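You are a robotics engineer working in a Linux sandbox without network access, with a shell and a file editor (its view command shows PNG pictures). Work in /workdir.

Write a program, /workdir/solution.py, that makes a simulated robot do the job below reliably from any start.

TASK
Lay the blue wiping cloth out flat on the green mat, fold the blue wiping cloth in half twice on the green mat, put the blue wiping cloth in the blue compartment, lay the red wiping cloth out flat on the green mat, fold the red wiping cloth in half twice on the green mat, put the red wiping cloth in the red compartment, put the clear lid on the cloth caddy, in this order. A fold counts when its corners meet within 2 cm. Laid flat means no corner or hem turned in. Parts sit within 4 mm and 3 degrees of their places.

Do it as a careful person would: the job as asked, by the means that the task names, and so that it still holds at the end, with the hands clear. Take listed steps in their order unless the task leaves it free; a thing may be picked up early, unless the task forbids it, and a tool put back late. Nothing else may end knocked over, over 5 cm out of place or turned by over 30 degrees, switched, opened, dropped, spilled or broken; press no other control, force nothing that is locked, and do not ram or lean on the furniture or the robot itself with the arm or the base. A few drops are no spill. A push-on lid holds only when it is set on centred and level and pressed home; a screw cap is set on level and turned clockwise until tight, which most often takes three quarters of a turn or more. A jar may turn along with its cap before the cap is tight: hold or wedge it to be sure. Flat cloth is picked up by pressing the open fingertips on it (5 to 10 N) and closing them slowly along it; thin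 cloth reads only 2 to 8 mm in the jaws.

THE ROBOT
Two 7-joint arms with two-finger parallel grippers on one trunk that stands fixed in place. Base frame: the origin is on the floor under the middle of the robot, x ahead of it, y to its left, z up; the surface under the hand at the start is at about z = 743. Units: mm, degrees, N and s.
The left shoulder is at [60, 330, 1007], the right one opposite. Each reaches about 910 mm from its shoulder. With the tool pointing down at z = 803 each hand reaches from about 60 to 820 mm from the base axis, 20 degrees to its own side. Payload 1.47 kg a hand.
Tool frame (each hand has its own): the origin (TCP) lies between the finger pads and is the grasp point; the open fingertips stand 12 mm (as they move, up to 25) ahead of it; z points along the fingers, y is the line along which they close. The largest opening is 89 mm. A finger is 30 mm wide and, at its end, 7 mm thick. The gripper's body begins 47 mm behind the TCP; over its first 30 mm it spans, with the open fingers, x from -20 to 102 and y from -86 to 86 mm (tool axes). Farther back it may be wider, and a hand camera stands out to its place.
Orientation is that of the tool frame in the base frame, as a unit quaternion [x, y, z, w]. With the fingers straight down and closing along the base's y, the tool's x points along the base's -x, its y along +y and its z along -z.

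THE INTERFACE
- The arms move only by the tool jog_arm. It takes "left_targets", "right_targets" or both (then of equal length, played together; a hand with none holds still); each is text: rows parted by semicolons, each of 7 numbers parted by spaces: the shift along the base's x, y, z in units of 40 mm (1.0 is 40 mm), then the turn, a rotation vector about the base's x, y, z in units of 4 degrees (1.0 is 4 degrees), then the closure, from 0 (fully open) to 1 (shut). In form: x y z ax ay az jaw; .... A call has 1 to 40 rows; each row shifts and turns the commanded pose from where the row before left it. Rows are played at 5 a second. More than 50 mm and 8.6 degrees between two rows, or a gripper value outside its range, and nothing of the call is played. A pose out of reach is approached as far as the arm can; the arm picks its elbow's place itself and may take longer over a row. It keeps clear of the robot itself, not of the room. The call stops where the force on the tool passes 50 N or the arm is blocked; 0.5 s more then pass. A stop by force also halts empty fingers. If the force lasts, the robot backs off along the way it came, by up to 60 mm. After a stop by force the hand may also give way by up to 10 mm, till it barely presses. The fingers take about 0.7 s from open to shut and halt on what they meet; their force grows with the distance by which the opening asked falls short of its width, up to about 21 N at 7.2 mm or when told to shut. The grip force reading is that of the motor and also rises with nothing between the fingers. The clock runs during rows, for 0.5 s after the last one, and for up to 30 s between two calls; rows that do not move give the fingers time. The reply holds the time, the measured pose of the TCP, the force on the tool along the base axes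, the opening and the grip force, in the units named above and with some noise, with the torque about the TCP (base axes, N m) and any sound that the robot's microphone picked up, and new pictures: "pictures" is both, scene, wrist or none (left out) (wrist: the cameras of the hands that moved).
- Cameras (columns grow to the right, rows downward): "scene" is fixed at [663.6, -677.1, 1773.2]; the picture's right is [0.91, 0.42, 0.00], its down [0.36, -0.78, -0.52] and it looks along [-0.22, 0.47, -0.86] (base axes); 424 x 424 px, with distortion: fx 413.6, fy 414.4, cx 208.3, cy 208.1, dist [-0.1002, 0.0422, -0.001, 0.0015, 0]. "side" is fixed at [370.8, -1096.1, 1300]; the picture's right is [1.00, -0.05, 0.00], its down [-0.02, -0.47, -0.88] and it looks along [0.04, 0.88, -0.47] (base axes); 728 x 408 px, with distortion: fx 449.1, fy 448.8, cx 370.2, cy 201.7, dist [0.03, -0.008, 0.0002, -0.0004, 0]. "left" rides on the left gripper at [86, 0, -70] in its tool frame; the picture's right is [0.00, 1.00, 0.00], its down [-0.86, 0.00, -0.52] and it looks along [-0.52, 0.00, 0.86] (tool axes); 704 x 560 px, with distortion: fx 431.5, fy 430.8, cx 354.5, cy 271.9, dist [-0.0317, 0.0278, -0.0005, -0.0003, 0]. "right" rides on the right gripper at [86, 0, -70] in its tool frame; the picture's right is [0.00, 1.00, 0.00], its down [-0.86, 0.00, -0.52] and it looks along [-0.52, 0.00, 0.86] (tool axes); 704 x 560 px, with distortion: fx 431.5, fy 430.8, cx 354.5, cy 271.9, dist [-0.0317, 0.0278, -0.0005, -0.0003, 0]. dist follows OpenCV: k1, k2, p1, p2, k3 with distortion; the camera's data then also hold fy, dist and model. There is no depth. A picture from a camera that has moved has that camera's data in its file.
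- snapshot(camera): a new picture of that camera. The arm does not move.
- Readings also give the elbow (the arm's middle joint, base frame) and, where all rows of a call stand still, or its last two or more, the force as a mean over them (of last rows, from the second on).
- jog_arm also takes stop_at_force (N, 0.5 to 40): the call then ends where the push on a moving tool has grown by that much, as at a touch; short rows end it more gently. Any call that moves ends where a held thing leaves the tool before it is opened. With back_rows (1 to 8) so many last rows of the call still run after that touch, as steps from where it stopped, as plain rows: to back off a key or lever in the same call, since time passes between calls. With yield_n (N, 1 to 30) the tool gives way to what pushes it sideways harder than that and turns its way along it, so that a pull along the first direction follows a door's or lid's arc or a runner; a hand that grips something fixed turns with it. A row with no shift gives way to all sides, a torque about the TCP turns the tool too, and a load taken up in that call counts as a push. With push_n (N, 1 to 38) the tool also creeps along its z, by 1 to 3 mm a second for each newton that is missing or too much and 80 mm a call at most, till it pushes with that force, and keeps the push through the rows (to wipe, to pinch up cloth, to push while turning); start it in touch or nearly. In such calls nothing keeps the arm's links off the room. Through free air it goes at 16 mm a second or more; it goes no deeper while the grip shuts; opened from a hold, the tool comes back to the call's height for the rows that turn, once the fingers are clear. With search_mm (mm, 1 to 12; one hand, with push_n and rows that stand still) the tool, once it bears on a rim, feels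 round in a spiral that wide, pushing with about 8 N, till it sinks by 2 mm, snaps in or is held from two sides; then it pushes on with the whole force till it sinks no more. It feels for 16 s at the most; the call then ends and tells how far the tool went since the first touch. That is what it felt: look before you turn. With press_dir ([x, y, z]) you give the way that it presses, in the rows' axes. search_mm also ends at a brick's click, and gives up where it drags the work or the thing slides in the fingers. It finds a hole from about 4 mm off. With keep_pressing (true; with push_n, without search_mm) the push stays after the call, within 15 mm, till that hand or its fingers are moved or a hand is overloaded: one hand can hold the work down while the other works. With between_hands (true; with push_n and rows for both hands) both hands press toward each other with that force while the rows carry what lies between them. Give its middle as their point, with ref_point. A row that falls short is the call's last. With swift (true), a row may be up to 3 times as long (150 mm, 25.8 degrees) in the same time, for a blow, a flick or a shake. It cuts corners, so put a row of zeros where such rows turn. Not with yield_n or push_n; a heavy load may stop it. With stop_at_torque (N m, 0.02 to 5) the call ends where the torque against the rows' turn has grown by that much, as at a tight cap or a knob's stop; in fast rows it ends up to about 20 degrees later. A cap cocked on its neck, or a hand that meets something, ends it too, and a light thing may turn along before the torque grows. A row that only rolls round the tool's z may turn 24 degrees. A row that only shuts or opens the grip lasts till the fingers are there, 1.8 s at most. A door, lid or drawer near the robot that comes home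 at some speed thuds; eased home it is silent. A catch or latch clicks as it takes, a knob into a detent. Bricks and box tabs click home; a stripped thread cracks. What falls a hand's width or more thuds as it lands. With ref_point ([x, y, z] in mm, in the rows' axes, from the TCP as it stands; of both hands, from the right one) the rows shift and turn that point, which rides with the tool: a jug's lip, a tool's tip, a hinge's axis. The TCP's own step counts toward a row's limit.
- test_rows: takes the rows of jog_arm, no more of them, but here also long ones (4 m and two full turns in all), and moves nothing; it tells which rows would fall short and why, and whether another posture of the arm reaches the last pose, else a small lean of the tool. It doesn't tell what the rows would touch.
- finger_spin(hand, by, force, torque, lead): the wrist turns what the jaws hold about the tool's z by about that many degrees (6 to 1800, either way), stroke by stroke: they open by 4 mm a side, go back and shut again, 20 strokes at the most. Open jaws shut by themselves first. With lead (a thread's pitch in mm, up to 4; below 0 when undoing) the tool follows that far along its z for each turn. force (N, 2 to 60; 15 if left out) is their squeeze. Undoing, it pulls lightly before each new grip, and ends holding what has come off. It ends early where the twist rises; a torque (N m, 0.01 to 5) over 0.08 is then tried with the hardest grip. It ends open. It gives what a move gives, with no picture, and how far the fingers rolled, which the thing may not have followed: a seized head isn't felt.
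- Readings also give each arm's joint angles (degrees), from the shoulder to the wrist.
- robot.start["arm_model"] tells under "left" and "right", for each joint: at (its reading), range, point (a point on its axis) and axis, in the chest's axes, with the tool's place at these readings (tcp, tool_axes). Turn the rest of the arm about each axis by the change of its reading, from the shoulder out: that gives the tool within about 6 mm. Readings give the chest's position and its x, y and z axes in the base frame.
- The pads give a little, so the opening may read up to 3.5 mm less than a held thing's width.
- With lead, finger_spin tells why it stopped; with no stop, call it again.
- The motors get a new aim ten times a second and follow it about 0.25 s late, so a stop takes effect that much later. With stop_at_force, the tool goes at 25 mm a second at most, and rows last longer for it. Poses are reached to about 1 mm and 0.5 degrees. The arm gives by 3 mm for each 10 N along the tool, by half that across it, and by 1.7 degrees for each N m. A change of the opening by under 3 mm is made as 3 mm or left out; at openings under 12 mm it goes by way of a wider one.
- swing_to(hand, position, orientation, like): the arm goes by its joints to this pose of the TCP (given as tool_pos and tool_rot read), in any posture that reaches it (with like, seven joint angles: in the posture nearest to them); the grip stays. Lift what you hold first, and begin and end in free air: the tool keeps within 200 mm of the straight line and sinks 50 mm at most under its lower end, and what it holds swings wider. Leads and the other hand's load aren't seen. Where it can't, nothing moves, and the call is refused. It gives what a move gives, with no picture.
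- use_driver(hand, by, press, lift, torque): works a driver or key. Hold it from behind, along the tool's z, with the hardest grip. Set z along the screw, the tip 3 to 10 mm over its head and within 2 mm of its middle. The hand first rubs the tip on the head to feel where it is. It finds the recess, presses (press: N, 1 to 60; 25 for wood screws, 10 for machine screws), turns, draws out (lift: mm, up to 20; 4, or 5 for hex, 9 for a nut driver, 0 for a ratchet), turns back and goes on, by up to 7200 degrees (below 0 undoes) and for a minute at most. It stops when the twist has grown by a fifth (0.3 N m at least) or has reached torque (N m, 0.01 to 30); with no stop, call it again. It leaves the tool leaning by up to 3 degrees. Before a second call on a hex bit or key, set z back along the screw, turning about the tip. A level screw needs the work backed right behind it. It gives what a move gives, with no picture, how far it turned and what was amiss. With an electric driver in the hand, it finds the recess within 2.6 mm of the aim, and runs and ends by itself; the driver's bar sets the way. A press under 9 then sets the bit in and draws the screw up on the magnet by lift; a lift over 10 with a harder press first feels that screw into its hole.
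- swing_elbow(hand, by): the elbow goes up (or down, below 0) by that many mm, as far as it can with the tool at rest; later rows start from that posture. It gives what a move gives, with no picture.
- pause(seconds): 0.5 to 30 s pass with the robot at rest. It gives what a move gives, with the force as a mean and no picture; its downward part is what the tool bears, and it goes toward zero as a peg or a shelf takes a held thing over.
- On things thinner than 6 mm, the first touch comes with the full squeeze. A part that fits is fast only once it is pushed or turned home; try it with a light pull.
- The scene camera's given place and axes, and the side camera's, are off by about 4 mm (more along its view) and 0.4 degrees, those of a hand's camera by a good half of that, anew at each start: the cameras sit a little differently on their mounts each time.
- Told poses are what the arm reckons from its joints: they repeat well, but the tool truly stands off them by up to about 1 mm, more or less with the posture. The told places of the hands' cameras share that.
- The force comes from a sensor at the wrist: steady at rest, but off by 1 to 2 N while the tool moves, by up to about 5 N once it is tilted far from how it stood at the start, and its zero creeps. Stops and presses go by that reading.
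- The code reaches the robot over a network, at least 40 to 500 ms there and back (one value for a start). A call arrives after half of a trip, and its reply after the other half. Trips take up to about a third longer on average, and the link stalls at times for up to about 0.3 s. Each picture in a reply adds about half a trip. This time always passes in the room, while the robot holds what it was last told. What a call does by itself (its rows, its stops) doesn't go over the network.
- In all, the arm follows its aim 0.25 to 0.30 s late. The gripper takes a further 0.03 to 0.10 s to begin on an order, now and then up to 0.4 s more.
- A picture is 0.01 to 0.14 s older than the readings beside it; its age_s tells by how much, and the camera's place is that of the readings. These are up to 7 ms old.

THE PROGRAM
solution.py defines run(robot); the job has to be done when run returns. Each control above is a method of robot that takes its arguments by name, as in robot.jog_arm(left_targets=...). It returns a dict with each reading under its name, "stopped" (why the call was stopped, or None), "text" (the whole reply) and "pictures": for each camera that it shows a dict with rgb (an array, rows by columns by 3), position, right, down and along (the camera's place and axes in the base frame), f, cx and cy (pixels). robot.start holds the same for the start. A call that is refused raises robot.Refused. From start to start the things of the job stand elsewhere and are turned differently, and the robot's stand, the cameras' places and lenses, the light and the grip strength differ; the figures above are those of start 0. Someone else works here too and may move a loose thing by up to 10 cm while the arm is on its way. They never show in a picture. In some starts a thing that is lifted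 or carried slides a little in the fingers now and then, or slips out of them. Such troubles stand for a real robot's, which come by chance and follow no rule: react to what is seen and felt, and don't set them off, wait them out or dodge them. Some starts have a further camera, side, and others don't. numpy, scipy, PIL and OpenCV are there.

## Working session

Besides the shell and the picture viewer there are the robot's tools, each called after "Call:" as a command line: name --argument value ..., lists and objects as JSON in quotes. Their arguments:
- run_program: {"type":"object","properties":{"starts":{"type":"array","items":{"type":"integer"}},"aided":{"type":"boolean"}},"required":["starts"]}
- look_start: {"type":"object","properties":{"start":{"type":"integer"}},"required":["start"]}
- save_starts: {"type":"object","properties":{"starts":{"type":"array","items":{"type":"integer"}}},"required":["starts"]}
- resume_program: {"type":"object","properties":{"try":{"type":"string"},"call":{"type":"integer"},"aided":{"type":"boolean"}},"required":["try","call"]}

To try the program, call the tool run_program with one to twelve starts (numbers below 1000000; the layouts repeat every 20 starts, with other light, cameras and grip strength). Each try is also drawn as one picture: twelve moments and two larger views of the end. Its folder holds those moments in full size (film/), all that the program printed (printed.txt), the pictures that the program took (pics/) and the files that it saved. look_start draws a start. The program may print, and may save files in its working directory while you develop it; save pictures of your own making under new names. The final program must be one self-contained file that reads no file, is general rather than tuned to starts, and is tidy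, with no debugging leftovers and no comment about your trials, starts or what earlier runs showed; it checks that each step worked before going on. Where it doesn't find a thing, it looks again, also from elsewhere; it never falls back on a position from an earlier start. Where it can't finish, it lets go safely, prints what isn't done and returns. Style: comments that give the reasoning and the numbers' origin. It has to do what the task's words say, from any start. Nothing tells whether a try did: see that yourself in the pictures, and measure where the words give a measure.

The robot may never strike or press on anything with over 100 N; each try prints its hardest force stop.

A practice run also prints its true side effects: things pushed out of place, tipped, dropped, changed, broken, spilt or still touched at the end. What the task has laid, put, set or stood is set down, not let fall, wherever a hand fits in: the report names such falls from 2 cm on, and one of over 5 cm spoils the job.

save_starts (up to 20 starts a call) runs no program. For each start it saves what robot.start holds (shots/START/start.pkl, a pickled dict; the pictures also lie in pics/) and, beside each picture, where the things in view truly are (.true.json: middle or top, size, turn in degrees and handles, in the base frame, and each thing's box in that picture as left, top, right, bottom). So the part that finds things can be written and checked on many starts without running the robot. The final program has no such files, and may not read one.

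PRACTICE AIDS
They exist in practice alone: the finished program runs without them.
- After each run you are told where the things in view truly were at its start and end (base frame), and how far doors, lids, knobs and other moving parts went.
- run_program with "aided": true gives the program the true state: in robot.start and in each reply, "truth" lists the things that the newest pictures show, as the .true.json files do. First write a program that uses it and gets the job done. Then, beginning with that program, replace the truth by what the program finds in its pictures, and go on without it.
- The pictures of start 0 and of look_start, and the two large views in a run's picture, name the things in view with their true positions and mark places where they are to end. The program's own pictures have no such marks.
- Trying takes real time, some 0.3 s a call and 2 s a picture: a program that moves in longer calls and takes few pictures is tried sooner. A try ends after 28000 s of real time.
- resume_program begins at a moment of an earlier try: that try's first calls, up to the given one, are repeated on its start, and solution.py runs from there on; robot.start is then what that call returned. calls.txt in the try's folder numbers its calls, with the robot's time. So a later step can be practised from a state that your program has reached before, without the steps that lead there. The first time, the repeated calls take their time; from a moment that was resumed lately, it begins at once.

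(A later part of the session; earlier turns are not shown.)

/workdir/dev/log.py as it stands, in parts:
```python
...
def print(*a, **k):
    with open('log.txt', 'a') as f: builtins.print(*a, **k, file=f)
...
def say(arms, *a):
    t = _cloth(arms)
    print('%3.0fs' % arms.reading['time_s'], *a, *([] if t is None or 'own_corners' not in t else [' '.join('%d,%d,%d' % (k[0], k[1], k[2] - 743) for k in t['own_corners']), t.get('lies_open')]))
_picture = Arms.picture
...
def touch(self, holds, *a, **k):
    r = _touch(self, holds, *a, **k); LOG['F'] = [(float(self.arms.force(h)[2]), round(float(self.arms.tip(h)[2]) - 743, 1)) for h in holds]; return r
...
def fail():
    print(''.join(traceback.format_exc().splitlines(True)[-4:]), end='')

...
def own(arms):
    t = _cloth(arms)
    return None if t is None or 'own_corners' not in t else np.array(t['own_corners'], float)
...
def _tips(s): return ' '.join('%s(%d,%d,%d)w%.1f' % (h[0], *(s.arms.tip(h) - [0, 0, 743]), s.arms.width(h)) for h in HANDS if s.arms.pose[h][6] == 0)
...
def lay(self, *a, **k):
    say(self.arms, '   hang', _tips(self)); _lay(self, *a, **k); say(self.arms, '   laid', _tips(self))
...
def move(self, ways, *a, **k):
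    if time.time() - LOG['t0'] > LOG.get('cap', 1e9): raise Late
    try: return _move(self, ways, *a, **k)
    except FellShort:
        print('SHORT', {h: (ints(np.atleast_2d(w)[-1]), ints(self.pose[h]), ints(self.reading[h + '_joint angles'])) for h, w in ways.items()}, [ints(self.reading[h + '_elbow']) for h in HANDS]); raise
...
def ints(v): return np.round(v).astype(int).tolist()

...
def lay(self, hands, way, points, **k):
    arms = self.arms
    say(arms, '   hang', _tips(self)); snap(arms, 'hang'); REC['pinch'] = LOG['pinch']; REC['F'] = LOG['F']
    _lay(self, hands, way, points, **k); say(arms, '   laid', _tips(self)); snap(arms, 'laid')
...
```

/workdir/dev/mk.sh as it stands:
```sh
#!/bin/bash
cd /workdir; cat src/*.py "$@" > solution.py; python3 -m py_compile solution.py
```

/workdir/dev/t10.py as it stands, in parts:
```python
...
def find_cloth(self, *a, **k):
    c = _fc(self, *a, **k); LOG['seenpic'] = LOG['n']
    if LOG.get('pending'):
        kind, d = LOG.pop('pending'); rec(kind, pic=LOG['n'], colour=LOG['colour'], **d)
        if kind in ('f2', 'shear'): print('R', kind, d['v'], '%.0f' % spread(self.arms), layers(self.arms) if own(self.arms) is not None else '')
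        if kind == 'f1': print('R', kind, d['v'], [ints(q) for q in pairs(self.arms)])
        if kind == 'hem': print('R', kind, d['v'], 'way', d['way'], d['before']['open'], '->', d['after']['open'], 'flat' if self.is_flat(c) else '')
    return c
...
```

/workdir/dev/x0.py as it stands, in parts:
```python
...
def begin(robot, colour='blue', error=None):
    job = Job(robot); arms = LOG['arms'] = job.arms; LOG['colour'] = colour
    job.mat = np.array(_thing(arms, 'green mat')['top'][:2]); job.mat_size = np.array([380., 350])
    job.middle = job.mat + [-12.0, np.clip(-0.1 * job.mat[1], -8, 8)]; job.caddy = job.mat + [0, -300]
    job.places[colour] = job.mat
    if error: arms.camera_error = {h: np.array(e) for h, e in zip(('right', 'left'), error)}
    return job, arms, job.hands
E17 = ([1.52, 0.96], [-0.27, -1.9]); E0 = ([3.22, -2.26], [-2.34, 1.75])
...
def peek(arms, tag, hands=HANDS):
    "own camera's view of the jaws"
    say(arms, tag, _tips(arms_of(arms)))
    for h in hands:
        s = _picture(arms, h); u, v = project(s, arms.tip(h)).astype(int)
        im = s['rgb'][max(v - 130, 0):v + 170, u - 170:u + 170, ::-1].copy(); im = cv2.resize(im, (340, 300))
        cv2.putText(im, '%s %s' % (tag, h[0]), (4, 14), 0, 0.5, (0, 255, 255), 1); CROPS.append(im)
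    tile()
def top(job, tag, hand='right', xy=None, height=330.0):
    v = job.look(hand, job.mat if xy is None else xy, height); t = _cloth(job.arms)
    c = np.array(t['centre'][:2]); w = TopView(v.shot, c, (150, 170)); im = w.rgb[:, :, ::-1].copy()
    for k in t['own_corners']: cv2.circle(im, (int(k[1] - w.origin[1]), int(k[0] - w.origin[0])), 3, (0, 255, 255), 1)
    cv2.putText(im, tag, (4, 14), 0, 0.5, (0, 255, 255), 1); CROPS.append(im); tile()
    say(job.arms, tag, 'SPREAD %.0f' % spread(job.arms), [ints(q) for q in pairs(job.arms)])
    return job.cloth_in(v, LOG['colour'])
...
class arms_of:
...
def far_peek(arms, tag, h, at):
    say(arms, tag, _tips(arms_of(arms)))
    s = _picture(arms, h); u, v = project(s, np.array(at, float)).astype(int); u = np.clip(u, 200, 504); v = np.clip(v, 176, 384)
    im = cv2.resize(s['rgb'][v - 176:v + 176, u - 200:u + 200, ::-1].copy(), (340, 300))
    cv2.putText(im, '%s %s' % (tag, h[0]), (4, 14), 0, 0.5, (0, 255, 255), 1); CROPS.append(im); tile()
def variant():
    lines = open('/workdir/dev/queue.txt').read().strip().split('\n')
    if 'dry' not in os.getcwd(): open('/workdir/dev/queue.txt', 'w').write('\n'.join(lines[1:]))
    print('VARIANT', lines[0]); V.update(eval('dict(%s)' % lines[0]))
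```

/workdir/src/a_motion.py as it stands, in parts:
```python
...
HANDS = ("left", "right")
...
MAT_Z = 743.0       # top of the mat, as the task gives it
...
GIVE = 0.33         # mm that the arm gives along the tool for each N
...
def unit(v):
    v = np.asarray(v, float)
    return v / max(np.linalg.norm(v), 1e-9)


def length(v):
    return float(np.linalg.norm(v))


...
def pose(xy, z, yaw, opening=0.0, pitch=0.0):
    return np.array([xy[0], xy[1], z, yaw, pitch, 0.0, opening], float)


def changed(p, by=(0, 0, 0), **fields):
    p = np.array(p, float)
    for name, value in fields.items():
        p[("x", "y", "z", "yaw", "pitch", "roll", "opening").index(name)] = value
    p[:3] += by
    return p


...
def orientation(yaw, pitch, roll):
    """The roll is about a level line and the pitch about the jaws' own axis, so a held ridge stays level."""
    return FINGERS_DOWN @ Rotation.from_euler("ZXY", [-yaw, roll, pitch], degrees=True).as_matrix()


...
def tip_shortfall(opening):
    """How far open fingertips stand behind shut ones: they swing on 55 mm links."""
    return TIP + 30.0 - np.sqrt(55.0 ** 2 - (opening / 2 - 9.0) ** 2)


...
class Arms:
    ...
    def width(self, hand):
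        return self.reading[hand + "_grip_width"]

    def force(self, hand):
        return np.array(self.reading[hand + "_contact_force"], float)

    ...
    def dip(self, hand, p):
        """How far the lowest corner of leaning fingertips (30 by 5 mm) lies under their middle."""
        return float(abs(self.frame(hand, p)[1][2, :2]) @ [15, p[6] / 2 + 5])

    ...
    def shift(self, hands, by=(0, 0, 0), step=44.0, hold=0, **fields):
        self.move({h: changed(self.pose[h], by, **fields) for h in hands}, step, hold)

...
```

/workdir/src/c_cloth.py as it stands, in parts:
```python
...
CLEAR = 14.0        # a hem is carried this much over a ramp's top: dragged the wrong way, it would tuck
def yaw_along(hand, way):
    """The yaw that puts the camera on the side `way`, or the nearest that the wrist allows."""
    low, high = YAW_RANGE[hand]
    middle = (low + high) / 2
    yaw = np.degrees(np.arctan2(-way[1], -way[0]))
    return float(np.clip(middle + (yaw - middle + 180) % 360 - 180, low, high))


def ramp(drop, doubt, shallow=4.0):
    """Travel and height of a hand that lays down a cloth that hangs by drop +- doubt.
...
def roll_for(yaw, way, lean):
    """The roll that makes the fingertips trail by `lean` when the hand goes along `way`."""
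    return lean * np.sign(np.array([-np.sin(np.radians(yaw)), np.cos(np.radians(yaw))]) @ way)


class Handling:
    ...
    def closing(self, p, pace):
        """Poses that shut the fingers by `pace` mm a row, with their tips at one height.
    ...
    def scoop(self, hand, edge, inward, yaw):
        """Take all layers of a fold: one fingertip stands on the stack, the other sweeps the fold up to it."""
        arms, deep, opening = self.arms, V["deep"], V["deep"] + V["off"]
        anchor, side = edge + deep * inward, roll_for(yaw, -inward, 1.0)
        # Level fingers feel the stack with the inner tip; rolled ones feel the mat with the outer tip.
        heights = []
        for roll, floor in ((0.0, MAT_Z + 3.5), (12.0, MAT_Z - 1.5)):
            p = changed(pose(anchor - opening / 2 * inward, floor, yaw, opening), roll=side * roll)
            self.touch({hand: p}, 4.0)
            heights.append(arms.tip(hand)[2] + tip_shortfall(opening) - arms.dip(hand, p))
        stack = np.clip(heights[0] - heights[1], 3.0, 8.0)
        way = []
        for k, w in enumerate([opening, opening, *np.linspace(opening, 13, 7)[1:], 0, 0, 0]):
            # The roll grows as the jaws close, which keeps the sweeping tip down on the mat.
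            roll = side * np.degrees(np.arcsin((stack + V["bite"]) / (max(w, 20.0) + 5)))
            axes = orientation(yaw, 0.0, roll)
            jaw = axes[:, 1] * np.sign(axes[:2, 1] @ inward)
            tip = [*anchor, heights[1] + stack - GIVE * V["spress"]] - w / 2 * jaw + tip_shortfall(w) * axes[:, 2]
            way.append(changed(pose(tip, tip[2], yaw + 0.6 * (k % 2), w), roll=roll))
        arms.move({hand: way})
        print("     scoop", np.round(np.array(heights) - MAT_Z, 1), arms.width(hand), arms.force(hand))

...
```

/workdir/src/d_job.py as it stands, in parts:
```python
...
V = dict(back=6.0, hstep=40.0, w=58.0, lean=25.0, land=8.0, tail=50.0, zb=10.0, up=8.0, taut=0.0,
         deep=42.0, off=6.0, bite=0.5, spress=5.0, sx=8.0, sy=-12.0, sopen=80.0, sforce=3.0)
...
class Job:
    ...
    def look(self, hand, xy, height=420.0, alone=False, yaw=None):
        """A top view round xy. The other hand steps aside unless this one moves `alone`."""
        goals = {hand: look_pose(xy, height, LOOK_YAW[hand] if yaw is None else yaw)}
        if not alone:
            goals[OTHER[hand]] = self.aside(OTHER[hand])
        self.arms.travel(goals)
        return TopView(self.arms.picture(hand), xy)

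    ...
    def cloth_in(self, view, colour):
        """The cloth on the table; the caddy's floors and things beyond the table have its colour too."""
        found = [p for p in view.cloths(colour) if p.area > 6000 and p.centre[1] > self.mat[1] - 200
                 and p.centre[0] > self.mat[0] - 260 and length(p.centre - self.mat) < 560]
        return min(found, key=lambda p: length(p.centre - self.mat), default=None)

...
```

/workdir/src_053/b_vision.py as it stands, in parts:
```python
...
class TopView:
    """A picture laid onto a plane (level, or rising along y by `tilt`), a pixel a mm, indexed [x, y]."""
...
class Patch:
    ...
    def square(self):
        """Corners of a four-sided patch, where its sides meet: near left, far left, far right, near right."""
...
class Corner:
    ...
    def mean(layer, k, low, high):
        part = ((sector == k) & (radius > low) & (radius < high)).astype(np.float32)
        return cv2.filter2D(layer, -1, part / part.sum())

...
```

```bash
cd /workdir; cat dev/x0.py; cat dev/x6.py | head -50; cat dev/f2a.py; python3 dev/f2a.py 055; grep -h "R f1" runs/053*/log.txt runs/055*/log.txt
```

```text
# ---- resume harness
def begin(robot, colour='blue', error=None):
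    job = Job(robot); arms = LOG['arms'] = job.arms; LOG['colour'] = colour
    job.mat = np.array(_thing(arms, 'green mat')['top'][:2]); job.mat_size = np.array([380., 350])
    job.middle = job.mat + [-12.0, np.clip(-0.1 * job.mat[1], -8, 8)]; job.caddy = job.mat + [0, -300]
    job.places[colour] = job.mat
    if error: arms.camera_error = {h: np.array(e) for h, e in zip(('right', 'left'), error)}
    return job, arms, job.hands
E17 = ([1.52, 0.96], [-0.27, -1.9]); E0 = ([3.22, -2.26], [-2.34, 1.75])
CROPS = []
def peek(arms, tag, hands=HANDS):
    "own camera's view of the jaws"
    say(arms, tag, _tips(arms_of(arms)))
    for h in hands:
        s = _picture(arms, h); u, v = project(s, arms.tip(h)).astype(int)
        im = s['rgb'][max(v - 130, 0):v + 170, u - 170:u + 170, ::-1].copy(); im = cv2.resize(im, (340, 300))
        cv2.putText(im, '%s %s' % (tag, h[0]), (4, 14), 0, 0.5, (0, 255, 255), 1); CROPS.append(im)
    tile()
def top(job, tag, hand='right', xy=None, height=330.0):
    v = job.look(hand, job.mat if xy is None else xy, height); t = _cloth(job.arms)
    c = np.array(t['centre'][:2]); w = TopView(v.shot, c, (150, 170)); im = w.rgb[:, :, ::-1].copy()
    for k in t['own_corners']: cv2.circle(im, (int(k[1] - w.origin[1]), int(k[0] - w.origin[0])), 3, (0, 255, 255), 1)
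    cv2.putText(im, tag, (4, 14), 0, 0.5, (0, 255, 255), 1); CROPS.append(im); tile()
    say(job.arms, tag, 'SPREAD %.0f' % spread(job.arms), [ints(q) for q in pairs(job.arms)])
    return job.cloth_in(v, LOG['colour'])
def tile(cols=4):
    ims = CROPS + [np.zeros_like(CROPS[0])] * (-len(CROPS) % cols)
    cv2.imwrite('crops.png', np.vstack([np.hstack(ims[i:i + cols]) for i in range(0, len(ims), cols)]))
class arms_of:
    def __init__(s, arms): s.arms = arms
def far_peek(arms, tag, h, at):
    say(arms, tag, _tips(arms_of(arms)))
    s = _picture(arms, h); u, v = project(s, np.array(at, float)).astype(int); u = np.clip(u, 200, 504); v = np.clip(v, 176, 384)
    im = cv2.resize(s['rgb'][v - 176:v + 176, u - 200:u + 200, ::-1].copy(), (340, 300))
    cv2.putText(im, '%s %s' % (tag, h[0]), (4, 14), 0, 0.5, (0, 255, 255), 1); CROPS.append(im); tile()
def variant():
    lines = open('/workdir/dev/queue.txt').read().strip().split('\n')
    if 'dry' not in os.getcwd(): open('/workdir/dev/queue.txt', 'w').write('\n'.join(lines[1:]))
    print('VARIANT', lines[0]); V.update(eval('dict(%s)' % lines[0]))
def relay(self, packet, high, lean=0.0, drag=60.0):
    arms, hands, ends = self.arms, self.hands, packet.square()
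    back, line = (ends[2] + ends[3]) / 2, unit(ends[2] - ends[3])
    hands.scoop("right", back, across(line), yaw_along("right", line))
    say(arms, '   scooped', _tips(self))
    tail = length((ends[0] + ends[1]) / 2 - back) - V["deep"]
    yaw = yaw_along("right", (1, 0)); x = arms.pose["right"][0]
    roll = roll_for(yaw, (0, -1), lean); land = 9.0 + lean / 10
    if high:
        points = ramp(tail + 8, 12, 3.0)
        points += [(points[-1][0] + 0.7 * drag, 20.0), (points[-1][0] + drag, land)]
        y = self.mat[1] - 45 + points[-1][0]
        start = changed(pose((x, y), MAT_Z + points[0][1] + CLEAR, yaw), roll=roll)
        arms.move({"right": [changed(arms.pose["right"], z=start[2]), start]}, 32.0, hold=3)
        say(arms, '   hang', _tips(self))
        arms.move({"right": [changed(start, (0, -u, 0), z=MAT_Z + z) for u, z in points]}, 24.0)
    else:
        p = arms.pose["right"]
        arms.move({"right": [changed(p, (0, -drag / 2, 0), z=MAT_Z + 25, roll=roll), changed(p, (0, -drag, 0), z=MAT_Z + land, roll=roll)]}, 16.0)
    say(arms, '   laid', _tips(self))
    hands.slip_off(["right"], (0, -1))
    return arms.pose["right"][:2] + [0, 85]
Job.aside = lambda self, hand: pose((self.mat[0] - 100, self.mat[1] + 420 * OUTWARD[hand]), 900, self.arms.pose[hand][3], 40.0)
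def run(robot):
    job, arms, hands = begin(robot, error=E17); variant()
    try:
        cloth = job.find_cloth('blue')
        at = job.fold_second(cloth)
        c = top(job, 'end', xy=at)
        for step in V['steps']:
            at = relay(job, c, *step); c = top(job, str(step), xy=at)
        if V.get('stow'):
            centre, axis, view = job.find_compartment('blue')
            job.carry_in(c, centre, axis); top(job, 'stowed', xy=centre)
    except Exception: fail()
import sys,numpy as np
sys.path.insert(0,'dev'); from rr import *
def ids(k):
    "B1 B2 T2 T1 from the strip: right top, right bottom, left bottom, left top"
    k=np.array(k,float); o=np.argsort(k[:,1]); R,L=o[:2],o[2:]
    return R,L
for d in sorted(glob.glob('/workdir/runs/%s_*'%sys.argv[1])):
    try: R=[json.loads(l) for l in open(d+'/rec.jsonl')]
    except FileNotFoundError: continue
    for r in R:
        if r['kind']=='f1':
            k=np.array(r['before']['k']); near=set(np.argsort(k[:,0])[:2]); right=set(np.argsort(k[:,1])[:2])
            f=lambda n,rt:[i for i in range(4) if (i in near)==n and (i in right)==rt][0]
            order=[f(True,True),f(False,True),f(False,False),f(True,False)]
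        if r['kind'] in('f2','neat','shear','stow'):
            print(d.split('start')[1],r['kind'],r.get('v',''))
            for tag in ('before','hang','laid','after'):
                if tag in r and r[tag]['k']:
                    k=np.array(r[tag]['k'])[order]
                    if r['kind']=='f2' and tag=='before': print('    strip  R %s L %s'%((k[1]-k[0]).round().astype(int).tolist(),(k[2]-k[3]).round().astype(int).tolist())); continue
                    print('    %-6s'%tag,(k-k.mean(0)).round().astype(int).tolist(),{h[0]:np.round(np.array(v)-[0,0,743,0],1).tolist() for h,v in r[tag]['tips'].items()} if tag=='hang' else '')
10 f2 lean=30 zb=9 up=0 w=58
    strip  R [4, -4, -7] L [5, -11, -2]
    hang   [[-1, -13, -1], [3, -1, -17], [-3, -4, 9], [1, 18, 9]] {'l': [500.1, 237.8, 135.9, 3.8], 'r': [399.3, 237.3, 136.8, 9.4]}
    laid   [[-3, -16, -2], [12, 22, 4], [-2, -4, -1], [-8, -2, -1]] 
    after  [[-2, -16, -2], [12, 22, 5], [-2, -4, -1], [-8, -2, -1]] 
10 shear sopen=80 sx=8 sy=-16
    before [[-2, -16, -2], [12, 22, 5], [-2, -4, -1], [-8, -2, -1]] 
    after  [[-1, -15, -2], [12, 21, 4], [-3, -3, -2], [-8, -2, 0]] 
10 stow deep=42 spress=7 bite=0
    before [[-1, -15, -2], [12, 21, 4], [-3, -3, -2], [-8, -2, 0]] 
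    hang   [[-4, -15, -3], [15, 20, 4], [-3, -3, -2], [-8, -2, 0]] {'r': [459.6, -8.9, 3.6, 4.9]}
    after  [[2, 6, -6], [4, 12, 5], [0, -8, 1], [-6, -10, 1]] 
2 f2 lean=30 zb=14 up=12 w=58
    strip  R [10, 4, -1] L [9, 5, 1]
    hang   [[-16, -14, 3], [-12, -10, 0], [12, 11, -7], [14, 12, 4]] {'l': [505.3, 241.5, 139.8, 3.6], 'r': [402.3, 241.8, 141.9, 4.4]}
    laid   [[-12, -13, -1], [0, 3, -2], [10, 9, 2], [2, 1, 2]] 
    after  [[-12, -13, -2], [0, 3, -2], [10, 9, 2], [2, 1, 2]] 
2 shear sopen=0 sx=8 sy=-16
    before [[-12, -13, -2], [0, 3, -2], [10, 9, 2], [2, 1, 2]] 
    after  [[-13, -14, -2], [0, 2, -2], [10, 10, 2], [3, 2, 2]] 
2 stow deep=42 spress=4 bite=1
    before [[-13, -14, -2], [0, 2, -2], [10, 10, 2], [3, 2, 2]] 
    hang   [[-14, -12, -2], [0, 4, -4], [10, 10, 2], [4, -4, 2]] {'r': [461.1, -7.2, 3.6, 9.7]}
    after  [[-54, -3, -29], [37, 14, 29], [44, -7, 29], [-26, -5, -29]] 
3 f2 lean=10 zb=14 up=0 w=50
    strip  R [1, -5, -1] L [4, -2, -4]
    hang   [[-23, 0, 26], [-19, -3, 2], [17, -2, -18], [24, 6, -11]] {'l': [399.3, 133.7, 134.3, 4.1], 'r': [503.4, 133.4, 133.9, 4.8]}
    laid   [[-21, -44, 0], [-17, -6, -1], [15, 26, -1], [22, 24, 2]] 
    after  [[-21, -42, -1], [-16, -6, -2], [15, 24, -2], [21, 22, 4]] 
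R f1 lean1=35 [[2, 6, -2], [8, 4, -1]]
R f1 lean1=35 [[10, 6, -2], [10, 5, -1]]
R f1 lean1=35 [[1, 6, -2], [2, -1, -3]]
R f1 lean1=35 [[-5, -6, 0], [0, -11, -9]]
R f1 lean1=35 [[-3, 0, -3], [-2, 0, -2]]
R f1 lean1=35 [[0, 7, -2], [2, -2, -3]]
R f1 lean1=35 [[7, 12, -11], [-2, 7, 0]]
R f1 lean1=35 [[7, 0, -4], [-10, -12, -3]]
R f1 lean1=35 [[4, -2, -1], [1, -2, -1]]
R f1 lean1=35 [[9, -11, 0], [15, -6, -5]]
R f1 lean1=35 [[3, -1, -4], [-9, -18, 0]]
R f1 lean1=35 [[-3, -4, -9], [15, 15, -7]]
R f1 lean1=35 [[-3, 1, -6], [-8, -9, -10]]
R f1 lean1=35 [[-3, -4, -6], [-3, -15, -2]]
R f1  [[5, -11, -2], [4, -4, -7]]
R f1  [[-9, -5, -1], [10, 4, -1]]
R f1  [[4, -2, -4], [1, -5, -1]]
R f1  [[-3, -2, 0], [-1, -10, -11]]
R f1  [[-18, 7, -3], [10, -7, -2]]
```

```bash
cd /workdir; ls dev; ls runs | awk -F_ '{print $1}' | uniq | tr '\n' ' '; cat dev/x1.py | head -70; cat runs/029*/log.txt | cut -c1-200 | head -40
```

```text
base.py
cat.py
ce.py
ch.py
cs.py
cs2.py
cs3.py
cs4.py
dry.py
e1.py
e2.py
e3.py
e4.py
e5.py
e6.py
e7.py
e8.py
e9.py
f1.py
f2.py
f2a.py
fk.py
hang.py
hh.py
log.py
mk.sh
mock.py
pd.py
queue.txt
r1.py
r2.py
rh.py
role.py
rr.py
show.py
showk.py
sk.py
sk2.py
t1.py
t10.py
t2.py
t3.py
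t4.py
t5.py
t6.py
t7.py
t8.py
t9.py
testcorn.py
testlid.py
tile.py
tops.py
unf.py
vis.py
x0.py
x1.py
x2.py
x3.py
x4.py
x5.py
x6.py
x7.py
002 003 004 005 006 007 008 009 010 011 012 013 014 015 016 017 018 019 020 021 022 023 024 025 026 027 028 029 030 031 032 033 034 035 036 037 038 039 040 041 042 043 044 045 046 047 048 049 050 051 052 053 054 055 def run(robot):
    job, arms, hands = begin(robot, error=E17)
    V.update(lean=30, shallow=3, land=4, step=24, w=50, up=12, pa=-20, pb=-20, zb=26, inb=24, ina=18, pa0=0, tail=30, wb=60, press=10); variant()
    try:
        cloth = job.find_cloth('blue')
        ends = cloth.square()
        far, near = (ends[1] + ends[2]) / 2, (ends[0] + ends[3]) / 2
        line = unit(far - near)
        far, near = (cloth.halfway(p, line) for p in (far - 29 * line, near + 27 * line))
        line = unit(far - near); A = far + (29 - V['ina']) * line; B = near + (V['inb'] - 27) * line
        ya, yb = yaw_along('left', line), yaw_along('right', -line)
        arms.travel({'right': pose(B - 90 * line, MAT_Z + 80, yb, V['wb'], V['pb']), 'left': pose(A, TRAVEL_Z, ya, V['w'], V['pa0'])})
        hands.pinch({'left': (A, ya)}, V['w'], V['press'], MAT_Z + 1, pitch={'left': V['pa0']}, pace=6.0)
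        arms.shift(['left'], (0, 0, V['up']), pitch=V['pa'])
        say(arms, 'A', _tips(arms_of(arms)))
        arms.move({'right': [pose(B - 10 * line, MAT_Z + 70, yb, V['wb'], V['pb']), pose(B, MAT_Z + V['zb'], yb, V['wb'], V['pb'])]}, 25.0)
        peek(arms, 'B down', ['right'])
        arms.move({'right': [pose(B, MAT_Z + V['zb'], yb + 0.6 * (k % 2), w, V['pb']) for k, w in enumerate((45, 30, 20, 13, 0, 0, 0))]}, 20.0)
        peek(arms, 'B shut', ['right'])
        places = {'left': (A[0], 180.0, V['pa']), 'right': (A[0] - length(A - B), 0.0, V['pb'])}
        points = ramp(SIDE / 2 - V['w'] / 2 - 5, 12, V['shallow'])
        start = job.mat[1] + points[-1][0] + V['tail'] - 45; ways = {}; low = min(arms.pose[h][2] for h in places)
        dz = {h: arms.pose[h][2] - low for h in places}
        for h, (x, yaw, pitch) in places.items():
            t = pose((x, start), MAT_Z + points[0][1] + CLEAR + dz[h], yaw, 0.0, pitch)
            ways[h] = [changed(arms.pose[h], z=t[2]), changed(t, roll=roll_for(yaw, (0, -1), V['lean']))]
        arms.move(ways, 32.0, hold=3)
        say(arms, 'hang', _tips(arms_of(arms)))
        land = V['land'] + 5 + V['lean'] / 6; end = points[-1][0]
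        points += [(end + V['tail'] * 0.7, 20), (end + V['tail'], land)]
        arms.move({h: [changed(arms.pose[h], (0, -u, 0), z=MAT_Z + z + dz[h]) for u, z in points] for h in places}, V['step'])
        peek(arms, 'laid', ['right'])
        hands.slip_off(places, (0, -1))
        arms.move({h: changed(arms.pose[h], (60 * s, 0, 30)) for h, s in (('left', 1), ('right', -1))})
        top(job, 'end')
    except Exception: fail()
clock 07:01:32
147s pic 1 right 388,-51,6 385,-51,1 384,222,1 384,221,3 0.5
     seen sides [137, 275, 137, 274] cut 5 dent 3 skew -2 area 0.480 at [454, 87] +0
     pinch l [501, 209] y181 w4.8 r [404, 207] y1 w2.4 F [(6.4, 5.2), (5.9, 6.6)]
160s pinched l(501,188,21)w4.8 r(404,187,22)w2.4 377,-38,7 375,-42,1 394,227,1 392,190,10 0.47
162s apex l(502,88,99)w4.8 r(405,87,100)w2.4 378,-38,6 375,-42,1 454,111,9 392,93,91 0.3
165s laid l(503,-50,11)w4.8 r(406,-50,10)w2.4 374,-41,6 373,-43,1 405,9,7 393,-43,4 0.24
167s open  375,-27,6 373,-29,1 411,26,7 395,-29,6 0.26
169s up  375,-28,6 373,-29,1 412,25,7 388,-60,19 0.27
176s pic 2 right 375,-28,6 373,-29,1 412,25,7 388,-60,19 0.27
176s end SPREAD 89 [[24, 85, -12], [-2, -1, -5]] 375,-28,6 373,-29,1 412,25,7 388,-60,19 0.27
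```

```bash
cd /workdir
sed -i 's/stack = np.clip(heights\[0\] - heights\[1\], 3.0, 8.0)/stack = np.clip(heights[0] - heights[1], V.get("least", 3.0), 8.0)/' src/c_cloth.py
cat > dev/x8.py <<'E'
def K(arms): return own(arms)
def lean_pinch(hands, hand, xy, yaw, opening, press, pitch, floor):
    p = hands.touch({hand: pose(xy, floor, yaw, opening, pitch)}, press)[hand]
    hands.arms.move({hand: hands.closing(p, 6.0)})
def run(robot):
    job, arms, hands = begin(robot, error=E17)
    V.update(deep=61, off=5, bite=0.5, spress=6, least=1.8, nin=16, fin=20, fpitch=-28, fw=44, h1=100, crest=30.4); variant()
    try:
        strip = job.find_cloth('blue'); ends = strip.square()   # near left, far left, far right, near right
        inward = unit(ends[3] - ends[0] + ends[2] - ends[1]); line = unit(ends[1] - ends[0])
        far, near = HANDS if job.mat[1] > 20 else HANDS[::-1]
        say(arms, 'strip', ints(ends))
        hands.scoop(near, ends[0] + V['nin'] * line, inward, yaw_along(near, -line))
        say(arms, 'scooped', _tips(arms_of(arms)))
        arms.shift([near], (0, 0, 12), roll=0.0, hold=1)
        peek(arms, 'near', [near])
        if arms.width(near) < 3.4:
            arms.shift([near], (0, 0, 30), hold=1); peek(arms, 'lift', [near]); return
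        s = job.cloth_in(TopView(_picture(arms, near), job.mat), 'blue')
        spot = ends[1] - V['fin'] * line + V['crest'] * inward
        lean_pinch(hands, far, spot, yaw_along(far, line), V['fw'], 8.0, V['fpitch'], MAT_Z + 1)
        arms.shift([far], (0, 0, 12), hold=1)
        peek(arms, 'far', [far])
        span = length((arms.pose[far] - arms.pose[near])[:2]); span = V.get('span', 137 - V['fin'] - V['nin'])
        dz = arms.pose[far][2] - arms.pose[near][2]
        drop = 274 - 2 * V['crest'] + 6
        pts = ramp(drop, 14, 3.0)[:3]; pts.append((pts[-1][0] + pts[-1][1] - V['h1'], V['h1']))
        turn_y = job.mat[1] - 110; x = job.middle[0]
        at = lambda h, y, z: pose((x + span / 2 * (1 if h == far else -1), y), MAT_Z + z + dz * (h == far), yaw_along(h, (1 if h == far else -1, 0)), 0.0, V['fpitch'] * (h == far))
        y0 = turn_y + pts[-1][0]
        arms.move({h: [changed(arms.pose[h], (0, -30, 110)), at(h, y0, pts[0][1] + CLEAR)] for h in HANDS}, 36.0, hold=3)
        say(arms, 'hang', _tips(arms_of(arms)))
        arms.move({h: [at(h, y0 - u, z) for u, z in pts] for h in HANDS}, 28.0)
        far_peek(arms, 'half', far, [x, turn_y + 130, MAT_Z]); far_peek(arms, 'half', near, [x, turn_y + 130, MAT_Z])
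        k = K(arms); B = k[np.argsort(k[:, 2])[:2]].mean(0)
        fold = B[1] - 137; R = 137 - 2 * V['crest'] + 4
        arc = [(fold + R * np.cos(np.radians(a)) , 8 + R * np.sin(np.radians(a))) for a in (90, 65, 45)]
        arms.move({h: [at(h, y, z) for y, z in arc] for h in HANDS}, 20.0)
        far_peek(arms, 'arc', far, [x, B[1], MAT_Z])
        k = K(arms); B = k[np.argsort(k[:, 2])[:2]].mean(0); x = B[0] + V['nin'] + span / 2
        y = B[1] - 2 * V['crest'] + 2
        arms.move({h: [at(h, y - 8, 28), at(h, y, 8)] for h in HANDS}, 16.0)
        say(arms, 'laid', _tips(arms_of(arms)))
        ways = {}
        for h in HANDS:
            p = arms.pose[h]; p = changed(p, z=MAT_Z + 5.5 + arms.dip(h, p) - GIVE * V.get('rpress', 2))
            along = orientation(*p[3:6])[:, 2]
            ways[h] = [p] + [changed(p, (0, w / 2, 0) + tip_shortfall(w) * along, opening=w, yaw=p[3] + 0.6 * (i % 2)) for i, w in enumerate((13.0, 21, 30, 40, 50, 60, 60))]
            ways[h] += [changed(ways[h][-1], (0, 0, up)) for up in (8, 90)]
        arms.move(ways)
        say(arms, 'open')
        top(job, 'end')
    except Exception: fail()
E
echo "deep=61" > dev/queue.txt; dev/mk.sh dev/log.py dev/x0.py dev/x8.py; cat dev/dry.py; cat dev/mock.py | head -70
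```

```text
import sys, glob, pickle, traceback, os
sys.path.insert(0, '/workdir/dev'); from mock import Mock
exec(''.join(open(f).read() for f in sorted(glob.glob('/workdir/src/*.py'))))
if os.environ.get('DEV'):
    os.makedirs('/tmp/dry', exist_ok=True); sys.argv[2:] = [os.path.abspath(f) for f in sys.argv[2:]]
    _src = ''.join(open(f).read() for f in os.environ['DEV'].split()); os.chdir('/tmp/dry'); _print = print; exec(_src); _dprint = print
import builtins
def load(f):
    shot, t, tips, col, T = pickle.load(open(f, 'rb'))
    rob = Mock(); rob.r['truth'] = rob.start['truth'] = T; job = Job(rob); rob.shot = shot
    if os.environ.get('DEV'): LOG['arms'] = job.arms; LOG['colour'] = col
    s = f.split('_start')[1].split('/')[0]
    import json
    job.mat = np.array(next(x for x in json.load(open('/workdir/shots/%d/pics/000_scene.true.json' % (int(s) % 20)))['things'] if x['name'] == 'green mat')['top'][:2])
    job.mat_size = np.array([380., 350]); job.middle = job.mat + [-12.0, np.clip(-0.1 * job.mat[1], -8, 8)]
    job.look('right', job.mat)
    return job, job.cloth_in(TopView(shot, job.mat), col), t
if __name__ == '__main__':
  for f in sys.argv[2:]:
    job, cloth, t = load(f)
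    try:
        t0 = job.arms.reading['time_s']
        exec(sys.argv[1]); builtins.print(f[-24:], 'ok %.0fs' % (job.arms.reading['time_s'] - t0))
    except Exception: builtins.print(f[-24:], ''.join(traceback.format_exc().splitlines(True)[-4:]))
"""Offline stand-in: integrates rows, has a floor, hands out stored pictures."""
import pickle, glob, numpy as np
from scipy.spatial.transform import Rotation as Ro
class Mock:
    class Refused(Exception): pass
    def __init__(s, start=0):
        s.start = pickle.load(open('/workdir/shots/%d/start.pkl' % start, 'rb')); s.r = {k: v for k, v in s.start.items() if k != 'pictures'}
        s.p = {h: np.array(s.r[h + '_tool_pos']) for h in ('left', 'right')}; s.R = {h: Ro.from_quat(s.r[h + '_tool_rot']) for h in s.p}
        s.yaw = dict.fromkeys(s.p, 0.0); s.shot = None; s.floor = 745.0
    def jog_arm(s, **k):
        n = 0
        for h in s.p:
            if h + '_targets' not in k: continue
            rows = np.array([[float(v) for v in r.split()] for r in k[h + '_targets'].split(';')]); n = len(rows)
            assert n <= 40 and np.isfinite(rows).all()
            for r in rows:
                assert np.linalg.norm(r[:3]) * 40 <= 50 and 0 <= r[6] <= 1 and (np.linalg.norm(r[3:6]) * 4 <= 8.6 or not r[:5].any()), r
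                s.p[h] = s.p[h] + r[:3] * 40; s.R[h] = Ro.from_rotvec(r[3:6] * 4, degrees=True) * s.R[h]; s.yaw[h] += r[5] * 4
            w = max(89 * (1 - rows[-1][6]), 2.0); A = s.R[h].as_matrix()
            tip = s.p[h][2] + A[2, 2] * (np.sqrt(55 ** 2 - (w / 2 - 9) ** 2) - 30) - 15 * abs(A[2, 0])
            f = max(0, s.floor - tip) / 0.33
            s.r.update({h + '_tool_pos': list(s.p[h] + [0, 0, f * 0.33]), h + '_tool_rot': list(s.R[h].as_quat()), h + '_grip_width': w, h + '_contact_force': [0, 0, f],
                        h + '_joint angles': [0] * 6 + [(1 if h == 'left' else -1) * s.yaw[h] - 135]})
        s.r['time_s'] += 0.2 * n + 0.7
        return dict(s.r, stopped=None)
    def swing_elbow(s, **k): return dict(s.r, stopped=None)
    pause = swing_elbow
    def snapshot(s, camera): return dict(s.r, pictures={camera: s.shot})
    def swing_to(s, hand, position, orientation, like):
        s.p[hand] = np.array(position); s.R[hand] = Ro.from_quat(orientation); s.yaw[hand] = 0.0
        s.r.update({hand + '_tool_pos': list(position), hand + '_tool_rot': list(orientation), hand + '_joint angles': list(like)})
        return dict(s.r, stopped=None)
```

```bash
cd /workdir; python3 - <<'E'
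s=open('dev/x8.py').read()
a=s.index('def lean_pinch'); b=s.index('def run(robot)')
s=s[:a]+'''def sweep(self, holds, inward, deep, press):
    arms, opening, heights = self.arms, deep + V["off"], []
    side = {h: roll_for(yaw, -inward, 1.0) for h, (_, yaw, _) in holds.items()}
    for roll, floor in ((0.0, MAT_Z + 1.5), (8.0, MAT_Z - 1.5)):
        poses = {h: changed(pose(edge + (deep - opening / 2) * inward, floor, yaw, opening, pitch), roll=side[h] * roll)
                 for h, (edge, yaw, pitch) in holds.items()}
        self.touch(poses, 4.0)
        heights.append({h: (arms.tip(h) - tip_shortfall(opening) * arms.axes(h)[:, 2])[2] - arms.dip(h, p) for h, p in poses.items()})
    print('     heights', [{h: round(z - MAT_Z, 1) for h, z in q.items()} for q in heights])
    ways = {h: [] for h in holds}
    for h, (edge, yaw, pitch) in holds.items():
        stack = np.clip(heights[0][h] - heights[1][h], 1.5, 8.0)
        for k, w in enumerate([opening, opening, *np.linspace(opening, 13, int(opening / 6))[1:], 0, 0, 0]):
            roll = side[h] * np.degrees(np.arcsin((stack + V["bite"]) / (max(w, 20.0) + 5)))
            axes = orientation(yaw, pitch, roll)
            jaw = axes[:, 1] * np.sign(axes[:2, 1] @ inward)
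            z = heights[1][h] + stack + 15 * abs(axes[2, 0]) - GIVE * press
            tip = [*(edge + deep * inward), z] - w / 2 * jaw + tip_shortfall(w) * axes[:, 2]
            ways[h].append(changed(pose(tip, tip[2], yaw + 0.6 * (k % 2), w, pitch), roll=roll))
    arms.move({h: w[:6] for h, w in ways.items()}); say(arms, '   part', [ints(arms.force(h)) for h in holds])
    arms.move({h: w[6:] for h, w in ways.items()})
'''+s[b:]
a=s.index("        hands.scoop(near"); b=s.index("        drop = 274")
s=s[:a]+'''        P = {near: V['npitch'], far: V['fpitch']}
        sweep(hands, {near: (ends[0] + V['nin'] * line, yaw_along(near, -line), P[near]), far: (ends[1] - V['fin'] * line, yaw_along(far, line), P[far])}, inward, V['deep'], V['spress'])
        say(arms, 'scooped', _tips(arms_of(arms)))
        arms.shift(HANDS, (0, 0, 12), roll=0.0, hold=1)
        peek(arms, 'held')
        if arms.width(near) < 3.4 and 'dry' not in os.getcwd():
            arms.shift(HANDS, (0, 0, 40), hold=1); peek(arms, 'lift', [near]); return
        span = length((arms.pose[far] - arms.pose[near])[:2]); dz = 0
'''+s[b:]
s=s.replace("V['fpitch'] * (h == far))","P[h])").replace("nin=16, fin=20, fpitch=-28, fw=44","nin=20, fin=18, fpitch=-17, npitch=-17")
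open('dev/x8.py','w').write(s)
E
dev/mk.sh dev/log.py dev/x0.py dev/x8.py; rm -f /tmp/dry/log.txt; DEV="dev/log.py dev/x0.py dev/x8.py" python3 dev/dry.py "
rob=job.robot; rob.start=dict(rob.r); _f=Job.find_cloth; Job.find_cloth=lambda s,c,h=0: (s.look('right',s.mat), cloth)[1]
run(rob)" runs/028_start17/k_10.pkl; cut -c1-200 /tmp/dry/log.txt
```

```text
uns/028_start17/k_10.pkl ok 0s
clock 12:10:49
  4s pic 1 right 388,-51,6 385,-51,1 384,222,1 384,221,3 0.5
VARIANT deep=61
  5s pic 2 right 388,-51,6 385,-51,1 384,222,1 384,221,3 0.5
  5s strip [[384, 223], [521, 226], [523, -49], [387, -51]] 388,-51,6 385,-51,1 384,222,1 384,221,3 0.5
     heights [{'right': np.float64(2.0), 'left': np.float64(2.0)}, {'right': np.float64(-3.3), 'left': np.float64(-3.3)}]
 21s    part [[0, 0, 14], [0, 0, 14]] 388,-51,6 385,-51,1 384,222,1 384,221,3 0.5
 24s scooped l(503,164,6)w2.0 r(404,161,6)w2.0 388,-51,6 385,-51,1 384,222,1 384,221,3 0.5
 25s held l(503,164,16)w2.0 r(404,161,16)w2.0 388,-51,6 385,-51,1 384,222,1 384,221,3 0.5
 28s hang l(526,226,247)w2.0 r(427,226,247)w2.0 388,-51,6 385,-51,1 384,222,1 384,221,3 0.5
 31s half l(526,-15,99)w2.0 r(427,-14,99)w2.0 388,-51,6 385,-51,1 384,222,1 384,221,3 0.5
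 31s half l(526,-15,99)w2.0 r(427,-14,99)w2.0 388,-51,6 385,-51,1 384,222,1 384,221,3 0.5
 33s arc l(526,5,64)w2.0 r(427,5,64)w2.0 388,-51,6 385,-51,1 384,222,1 384,221,3 0.5
 35s laid l(503,26,7)w2.0 r(404,26,7)w2.0 388,-51,6 385,-51,1 384,222,1 384,221,3 0.5
 38s open 388,-51,6 385,-51,1 384,222,1 384,221,3 0.5
 42s pic 3 right 388,-51,6 385,-51,1 384,222,1 384,221,3 0.5
 42s end SPREAD 273 [[0, 1, -2], [-3, 0, -5]] 388,-51,6 385,-51,1 384,222,1 384,221,3 0.5
```

Call:
resume_program --try "028_start17" --call 57 --aided true

```text
start 17: the program ran to its end; ended at 187 s after 23 calls; force stops 0; side effects: none; picture: runs/056_start17/film.png
truly, at the start (base frame, mm): blue wiping cloth middle [405.0, 321.0, 760.0], its own corners [[373.0, 414.0, 741.0], [381.0, 323.0, 741.0], [357.0, 247.0, 753.0], [505.0, 359.0, 742.0]], 28% lying open; green mat top [489.0, 95.0, 743.0], turned -90.0 degrees; blue compartment top [394.0, -210.0, 744.0], turned -90.0 degrees; red wiping cloth middle [690.0, 369.0, 758.0], its own corners [[601.0, 394.0, 756.0], [668.0, 355.0, 741.0], [662.0, 307.0, 744.0], [713.0, 466.0, 741.0]], 24% lying open; red compartment top [575.0, -210.0, 744.0], turned -90.0 degrees; clear lid middle [540.0, -446.0, 758.0], turned 99.0 degrees; cloth caddy middle [484.0, -210.0, 765.0], turned -90.0 degrees
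truly, at the end (base frame, mm): blue wiping cloth middle [471.0, 72.0, 748.0], its own corners [[402.0, 135.0, 744.0], [410.0, 148.0, 749.0], [412.0, 96.0, 748.0], [410.0, 113.0, 748.0]], 27% lying open; green mat top [489.0, 95.0, 743.0], turned -90.0 degrees; blue compartment top [394.0, -210.0, 744.0], turned -90.0 degrees; red wiping cloth middle [690.0, 369.0, 758.0], its own corners [[601.0, 394.0, 756.0], [668.0, 355.0, 741.0], [662.0, 307.0, 744.0], [713.0, 466.0, 741.0]], 24% lying open; red compartment top [575.0, -210.0, 744.0], turned -90.0 degrees; clear lid middle [540.0, -446.0, 758.0], turned 99.0 degrees; cloth caddy middle [484.0, -210.0, 765.0], turned -90.0 degrees
```

```bash
cd /workdir; cut -c1-220 runs/056_start17/log.txt
```

```text
clock 12:11:52
VARIANT deep=61
147s pic 1 right 388,-51,6 385,-51,1 384,222,1 384,221,3 0.5
     seen sides [135, 275, 137, 269] cut 5 dent 4 skew -5 area 0.480 at [454, 87] +0
147s strip [[384, 222], [522, 225], [523, -49], [387, -51]] 388,-51,6 385,-51,1 384,222,1 384,221,3 0.5
     heights [{'right': np.float64(1.2), 'left': np.float64(0.4)}, {'right': np.float64(-0.6), 'left': np.float64(-0.4)}]
165s    part [[0, 2, 4], [0, 5, 8]] 388,-46,6 384,-46,1 385,205,1 385,207,10 0.48
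167s scooped l(504,164,4)w4.4 r(403,164,5)w6.5 384,-49,6 380,-50,1 387,166,1 385,166,8 0.41
168s held l(503,163,14)w4.4 r(403,162,15)w5.1 383,-51,6 379,-52,1 389,162,11 387,163,18 0.4
172s hang l(526,226,247)w4.4 r(426,227,246)w5.1 405,217,26 406,223,21 411,227,243 409,228,250 0.05
175s half l(527,-14,99)w4.4 r(426,-13,100)w5.1 405,136,1 413,151,6 411,-13,97 409,-13,104 0.31
175s half l(527,-14,99)w4.4 r(426,-13,100)w5.1 405,136,1 413,151,6 411,-14,96 409,-14,103 0.31
177s arc l(526,63,64)w4.4 r(426,63,64)w5.1 405,136,1 413,151,6 411,64,61 409,65,68 0.27
179s laid l(528,84,7)w4.4 r(428,86,9)w5.1 401,130,1 408,144,5 414,87,5 412,87,12 0.27
182s open 402,135,1 410,148,6 412,96,5 410,113,5 0.27
187s pic 2 right 402,135,1 410,148,6 412,96,5 410,113,5 0.27
187s end SPREAD 52 [[-8, -13, -5], [-2, 17, 0]] 402,135,1 410,148,6 412,96,5 410,113,5 0.27
```

View /workdir/runs/056_start17/crops.png

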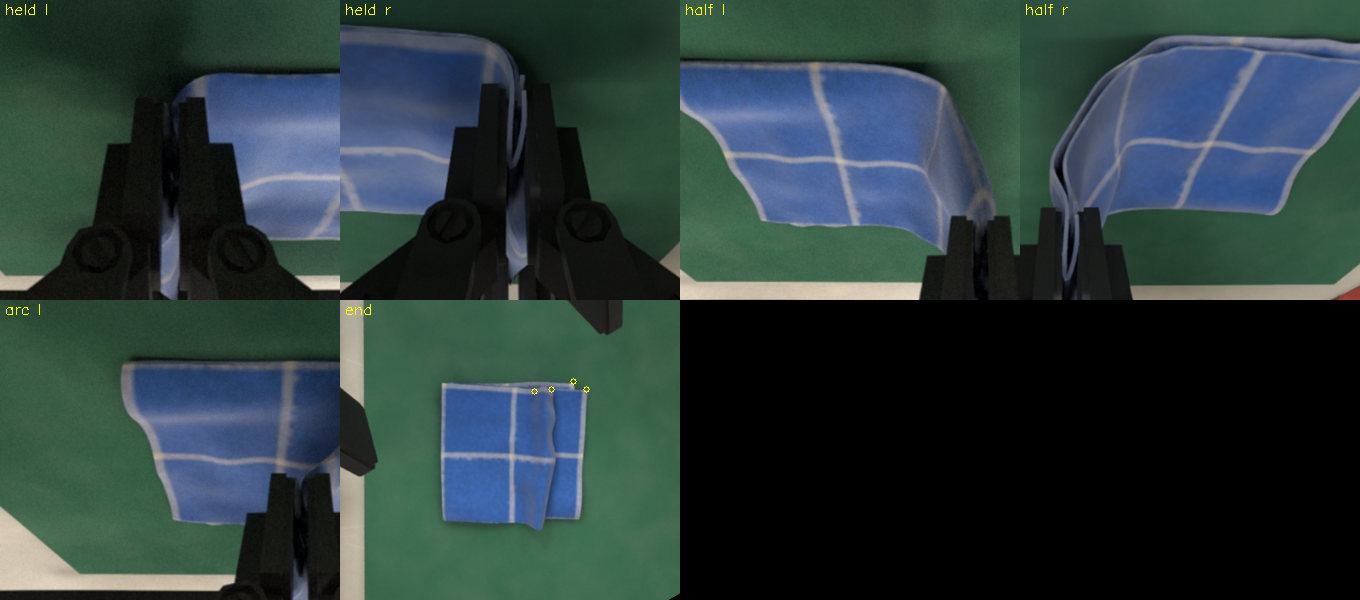

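```bash
cd /workdir
python3 - <<'E'
s=open('dev/x8.py').read()
a=s.index("        pts = ramp(drop")
s=s[:a]+'''        pts = ramp(drop, 14, 3.0)[:4]; pts.append((pts[-1][0] + 30, 22.0))
        turn_y = job.mat[1] - 150; x = job.middle[0]
        def at(h, y, z, lean=0.0, w=0.0):
            s = 1 if h == far else -1; yaw = yaw_along(h, (s, 0))
            p = changed(pose((x + span / 2 * s, y), MAT_Z + z, yaw, w, P[h]), roll=roll_for(yaw, (0, 1), lean))
            axes = orientation(*p[3:6]); jaw = axes[:, 1] * np.sign(axes[1, 1])
            return changed(p, w / 2 * jaw + (tip_shortfall(w) if w else 0) * axes[:, 2])
        y0 = turn_y + pts[-1][0]
        arms.move({h: [changed(arms.pose[h], (0, -30, 110)), at(h, y0, pts[0][1] + CLEAR)] for h in HANDS}, 36.0, hold=3)
        say(arms, 'hang', _tips(arms_of(arms)))
        arms.move({h: [at(h, y0 - u, z) for u, z in pts] for h in HANDS}, 28.0)
        far_peek(arms, 'full', near, [x, turn_y + 60, MAT_Z])
        k = K(arms); B = k[np.argsort(k[:, 1])[2:]].mean(0)
        fold = B[1] - 137; R = 137 - 2 * V['crest'] + V['slack']
        arc = [(fold + R * np.cos(np.radians(a)) , 8 + R * np.sin(np.radians(a))) for a in (150, 120, 90, 65, 45)]
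        arms.move({h: [at(h, y, z) for y, z in arc] for h in HANDS}, 20.0)
        far_peek(arms, 'arc', near, [x, B[1] - 60, MAT_Z])
        k = K(arms); B = k[np.argsort(k[:, 2])[:2]].mean(0); x = B[0] + V['nin'] + span / 2
        y = B[1] - 2 * V['crest'] + V['over']; L = V['lean']; z = V['land']
        arms.move({h: [at(h, y - 8, 32, L / 2), at(h, y, z, L)] for h in HANDS}, 16.0)
        say(arms, 'laid', _tips(arms_of(arms)))
        arms.move({h: [at(h, y, z, L + 0.6 * (i % 2), w) for i, w in enumerate((13, 25, 40, 55, 64, 64))] for h in HANDS})
        peek(arms, 'open')
        arms.move({h: [at(h, y + u, z + up, L * f, 64) for u, up, f in V['off']] for h in HANDS}, 12.0)
        arms.shift(HANDS, (0, 0, 30))
        peek(arms, 'off')
        top(job, 'end')
    except Exception: fail()
'''
s=s.replace("crest=30.4);","crest=30.4, slack=4, over=6, lean=-40, land=14, off=[(4, 2, 0.5), (10, 12, 0), (12, 45, 0)]);")
open('dev/x8.py','w').write(s)
E
cat > dev/dx.sh <<'E'
#!/bin/sh
# dry run of a resume experiment: dev/dx.sh dev/x8.py pickle
cd /workdir; dev/mk.sh dev/log.py dev/x0.py $1; rm -f /tmp/dry/log.txt; DEV="dev/log.py dev/x0.py $1" python3 dev/dry.py "
rob=job.robot; rob.start=dict(rob.r); Job.find_cloth=lambda s,c,h=0: (s.look('right',s.mat), cloth)[1]
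run(rob)" ${2:-runs/028_start17/k_10.pkl}; cut -c1-120 /tmp/dry/log.txt | tail -${3:-8}
E
chmod +x dev/dx.sh; echo "deep=61" > dev/queue.txt; dev/dx.sh dev/x8.py
```

```text
  File "solution.py", line 1735
    V.update(deep=61, off=5, bite=0.5, spress=6, least=1.8, nin=20, fin=18, fpitch=-17, npitch=-17, h1=100, crest=30.4, slack=4, over=6, lean=-40, land=14, off=[(4, 2, 0.5), (10, 12, 0), (12, 45, 0)]); variant()
                                                                                                                                                            ^^^^^^^^^^^^^^^^^^^^^^^^^^^^^^^^^^^^^^^^^^^
SyntaxError: keyword argument repeated: off
Traceback (most recent call last):
  File "/workdir/dev/dry.py", line 6, in <module>
    _src = ''.join(open(f).read() for f in os.environ['DEV'].split()); os.chdir('/tmp/dry'); _print = print; exec(_src); _dprint = print
                                                                                                             ~~~~^^^^^^
  File "<string>", line 188
SyntaxError: keyword argument repeated: off
cut: /tmp/dry/log.txt: No such file or directory
```

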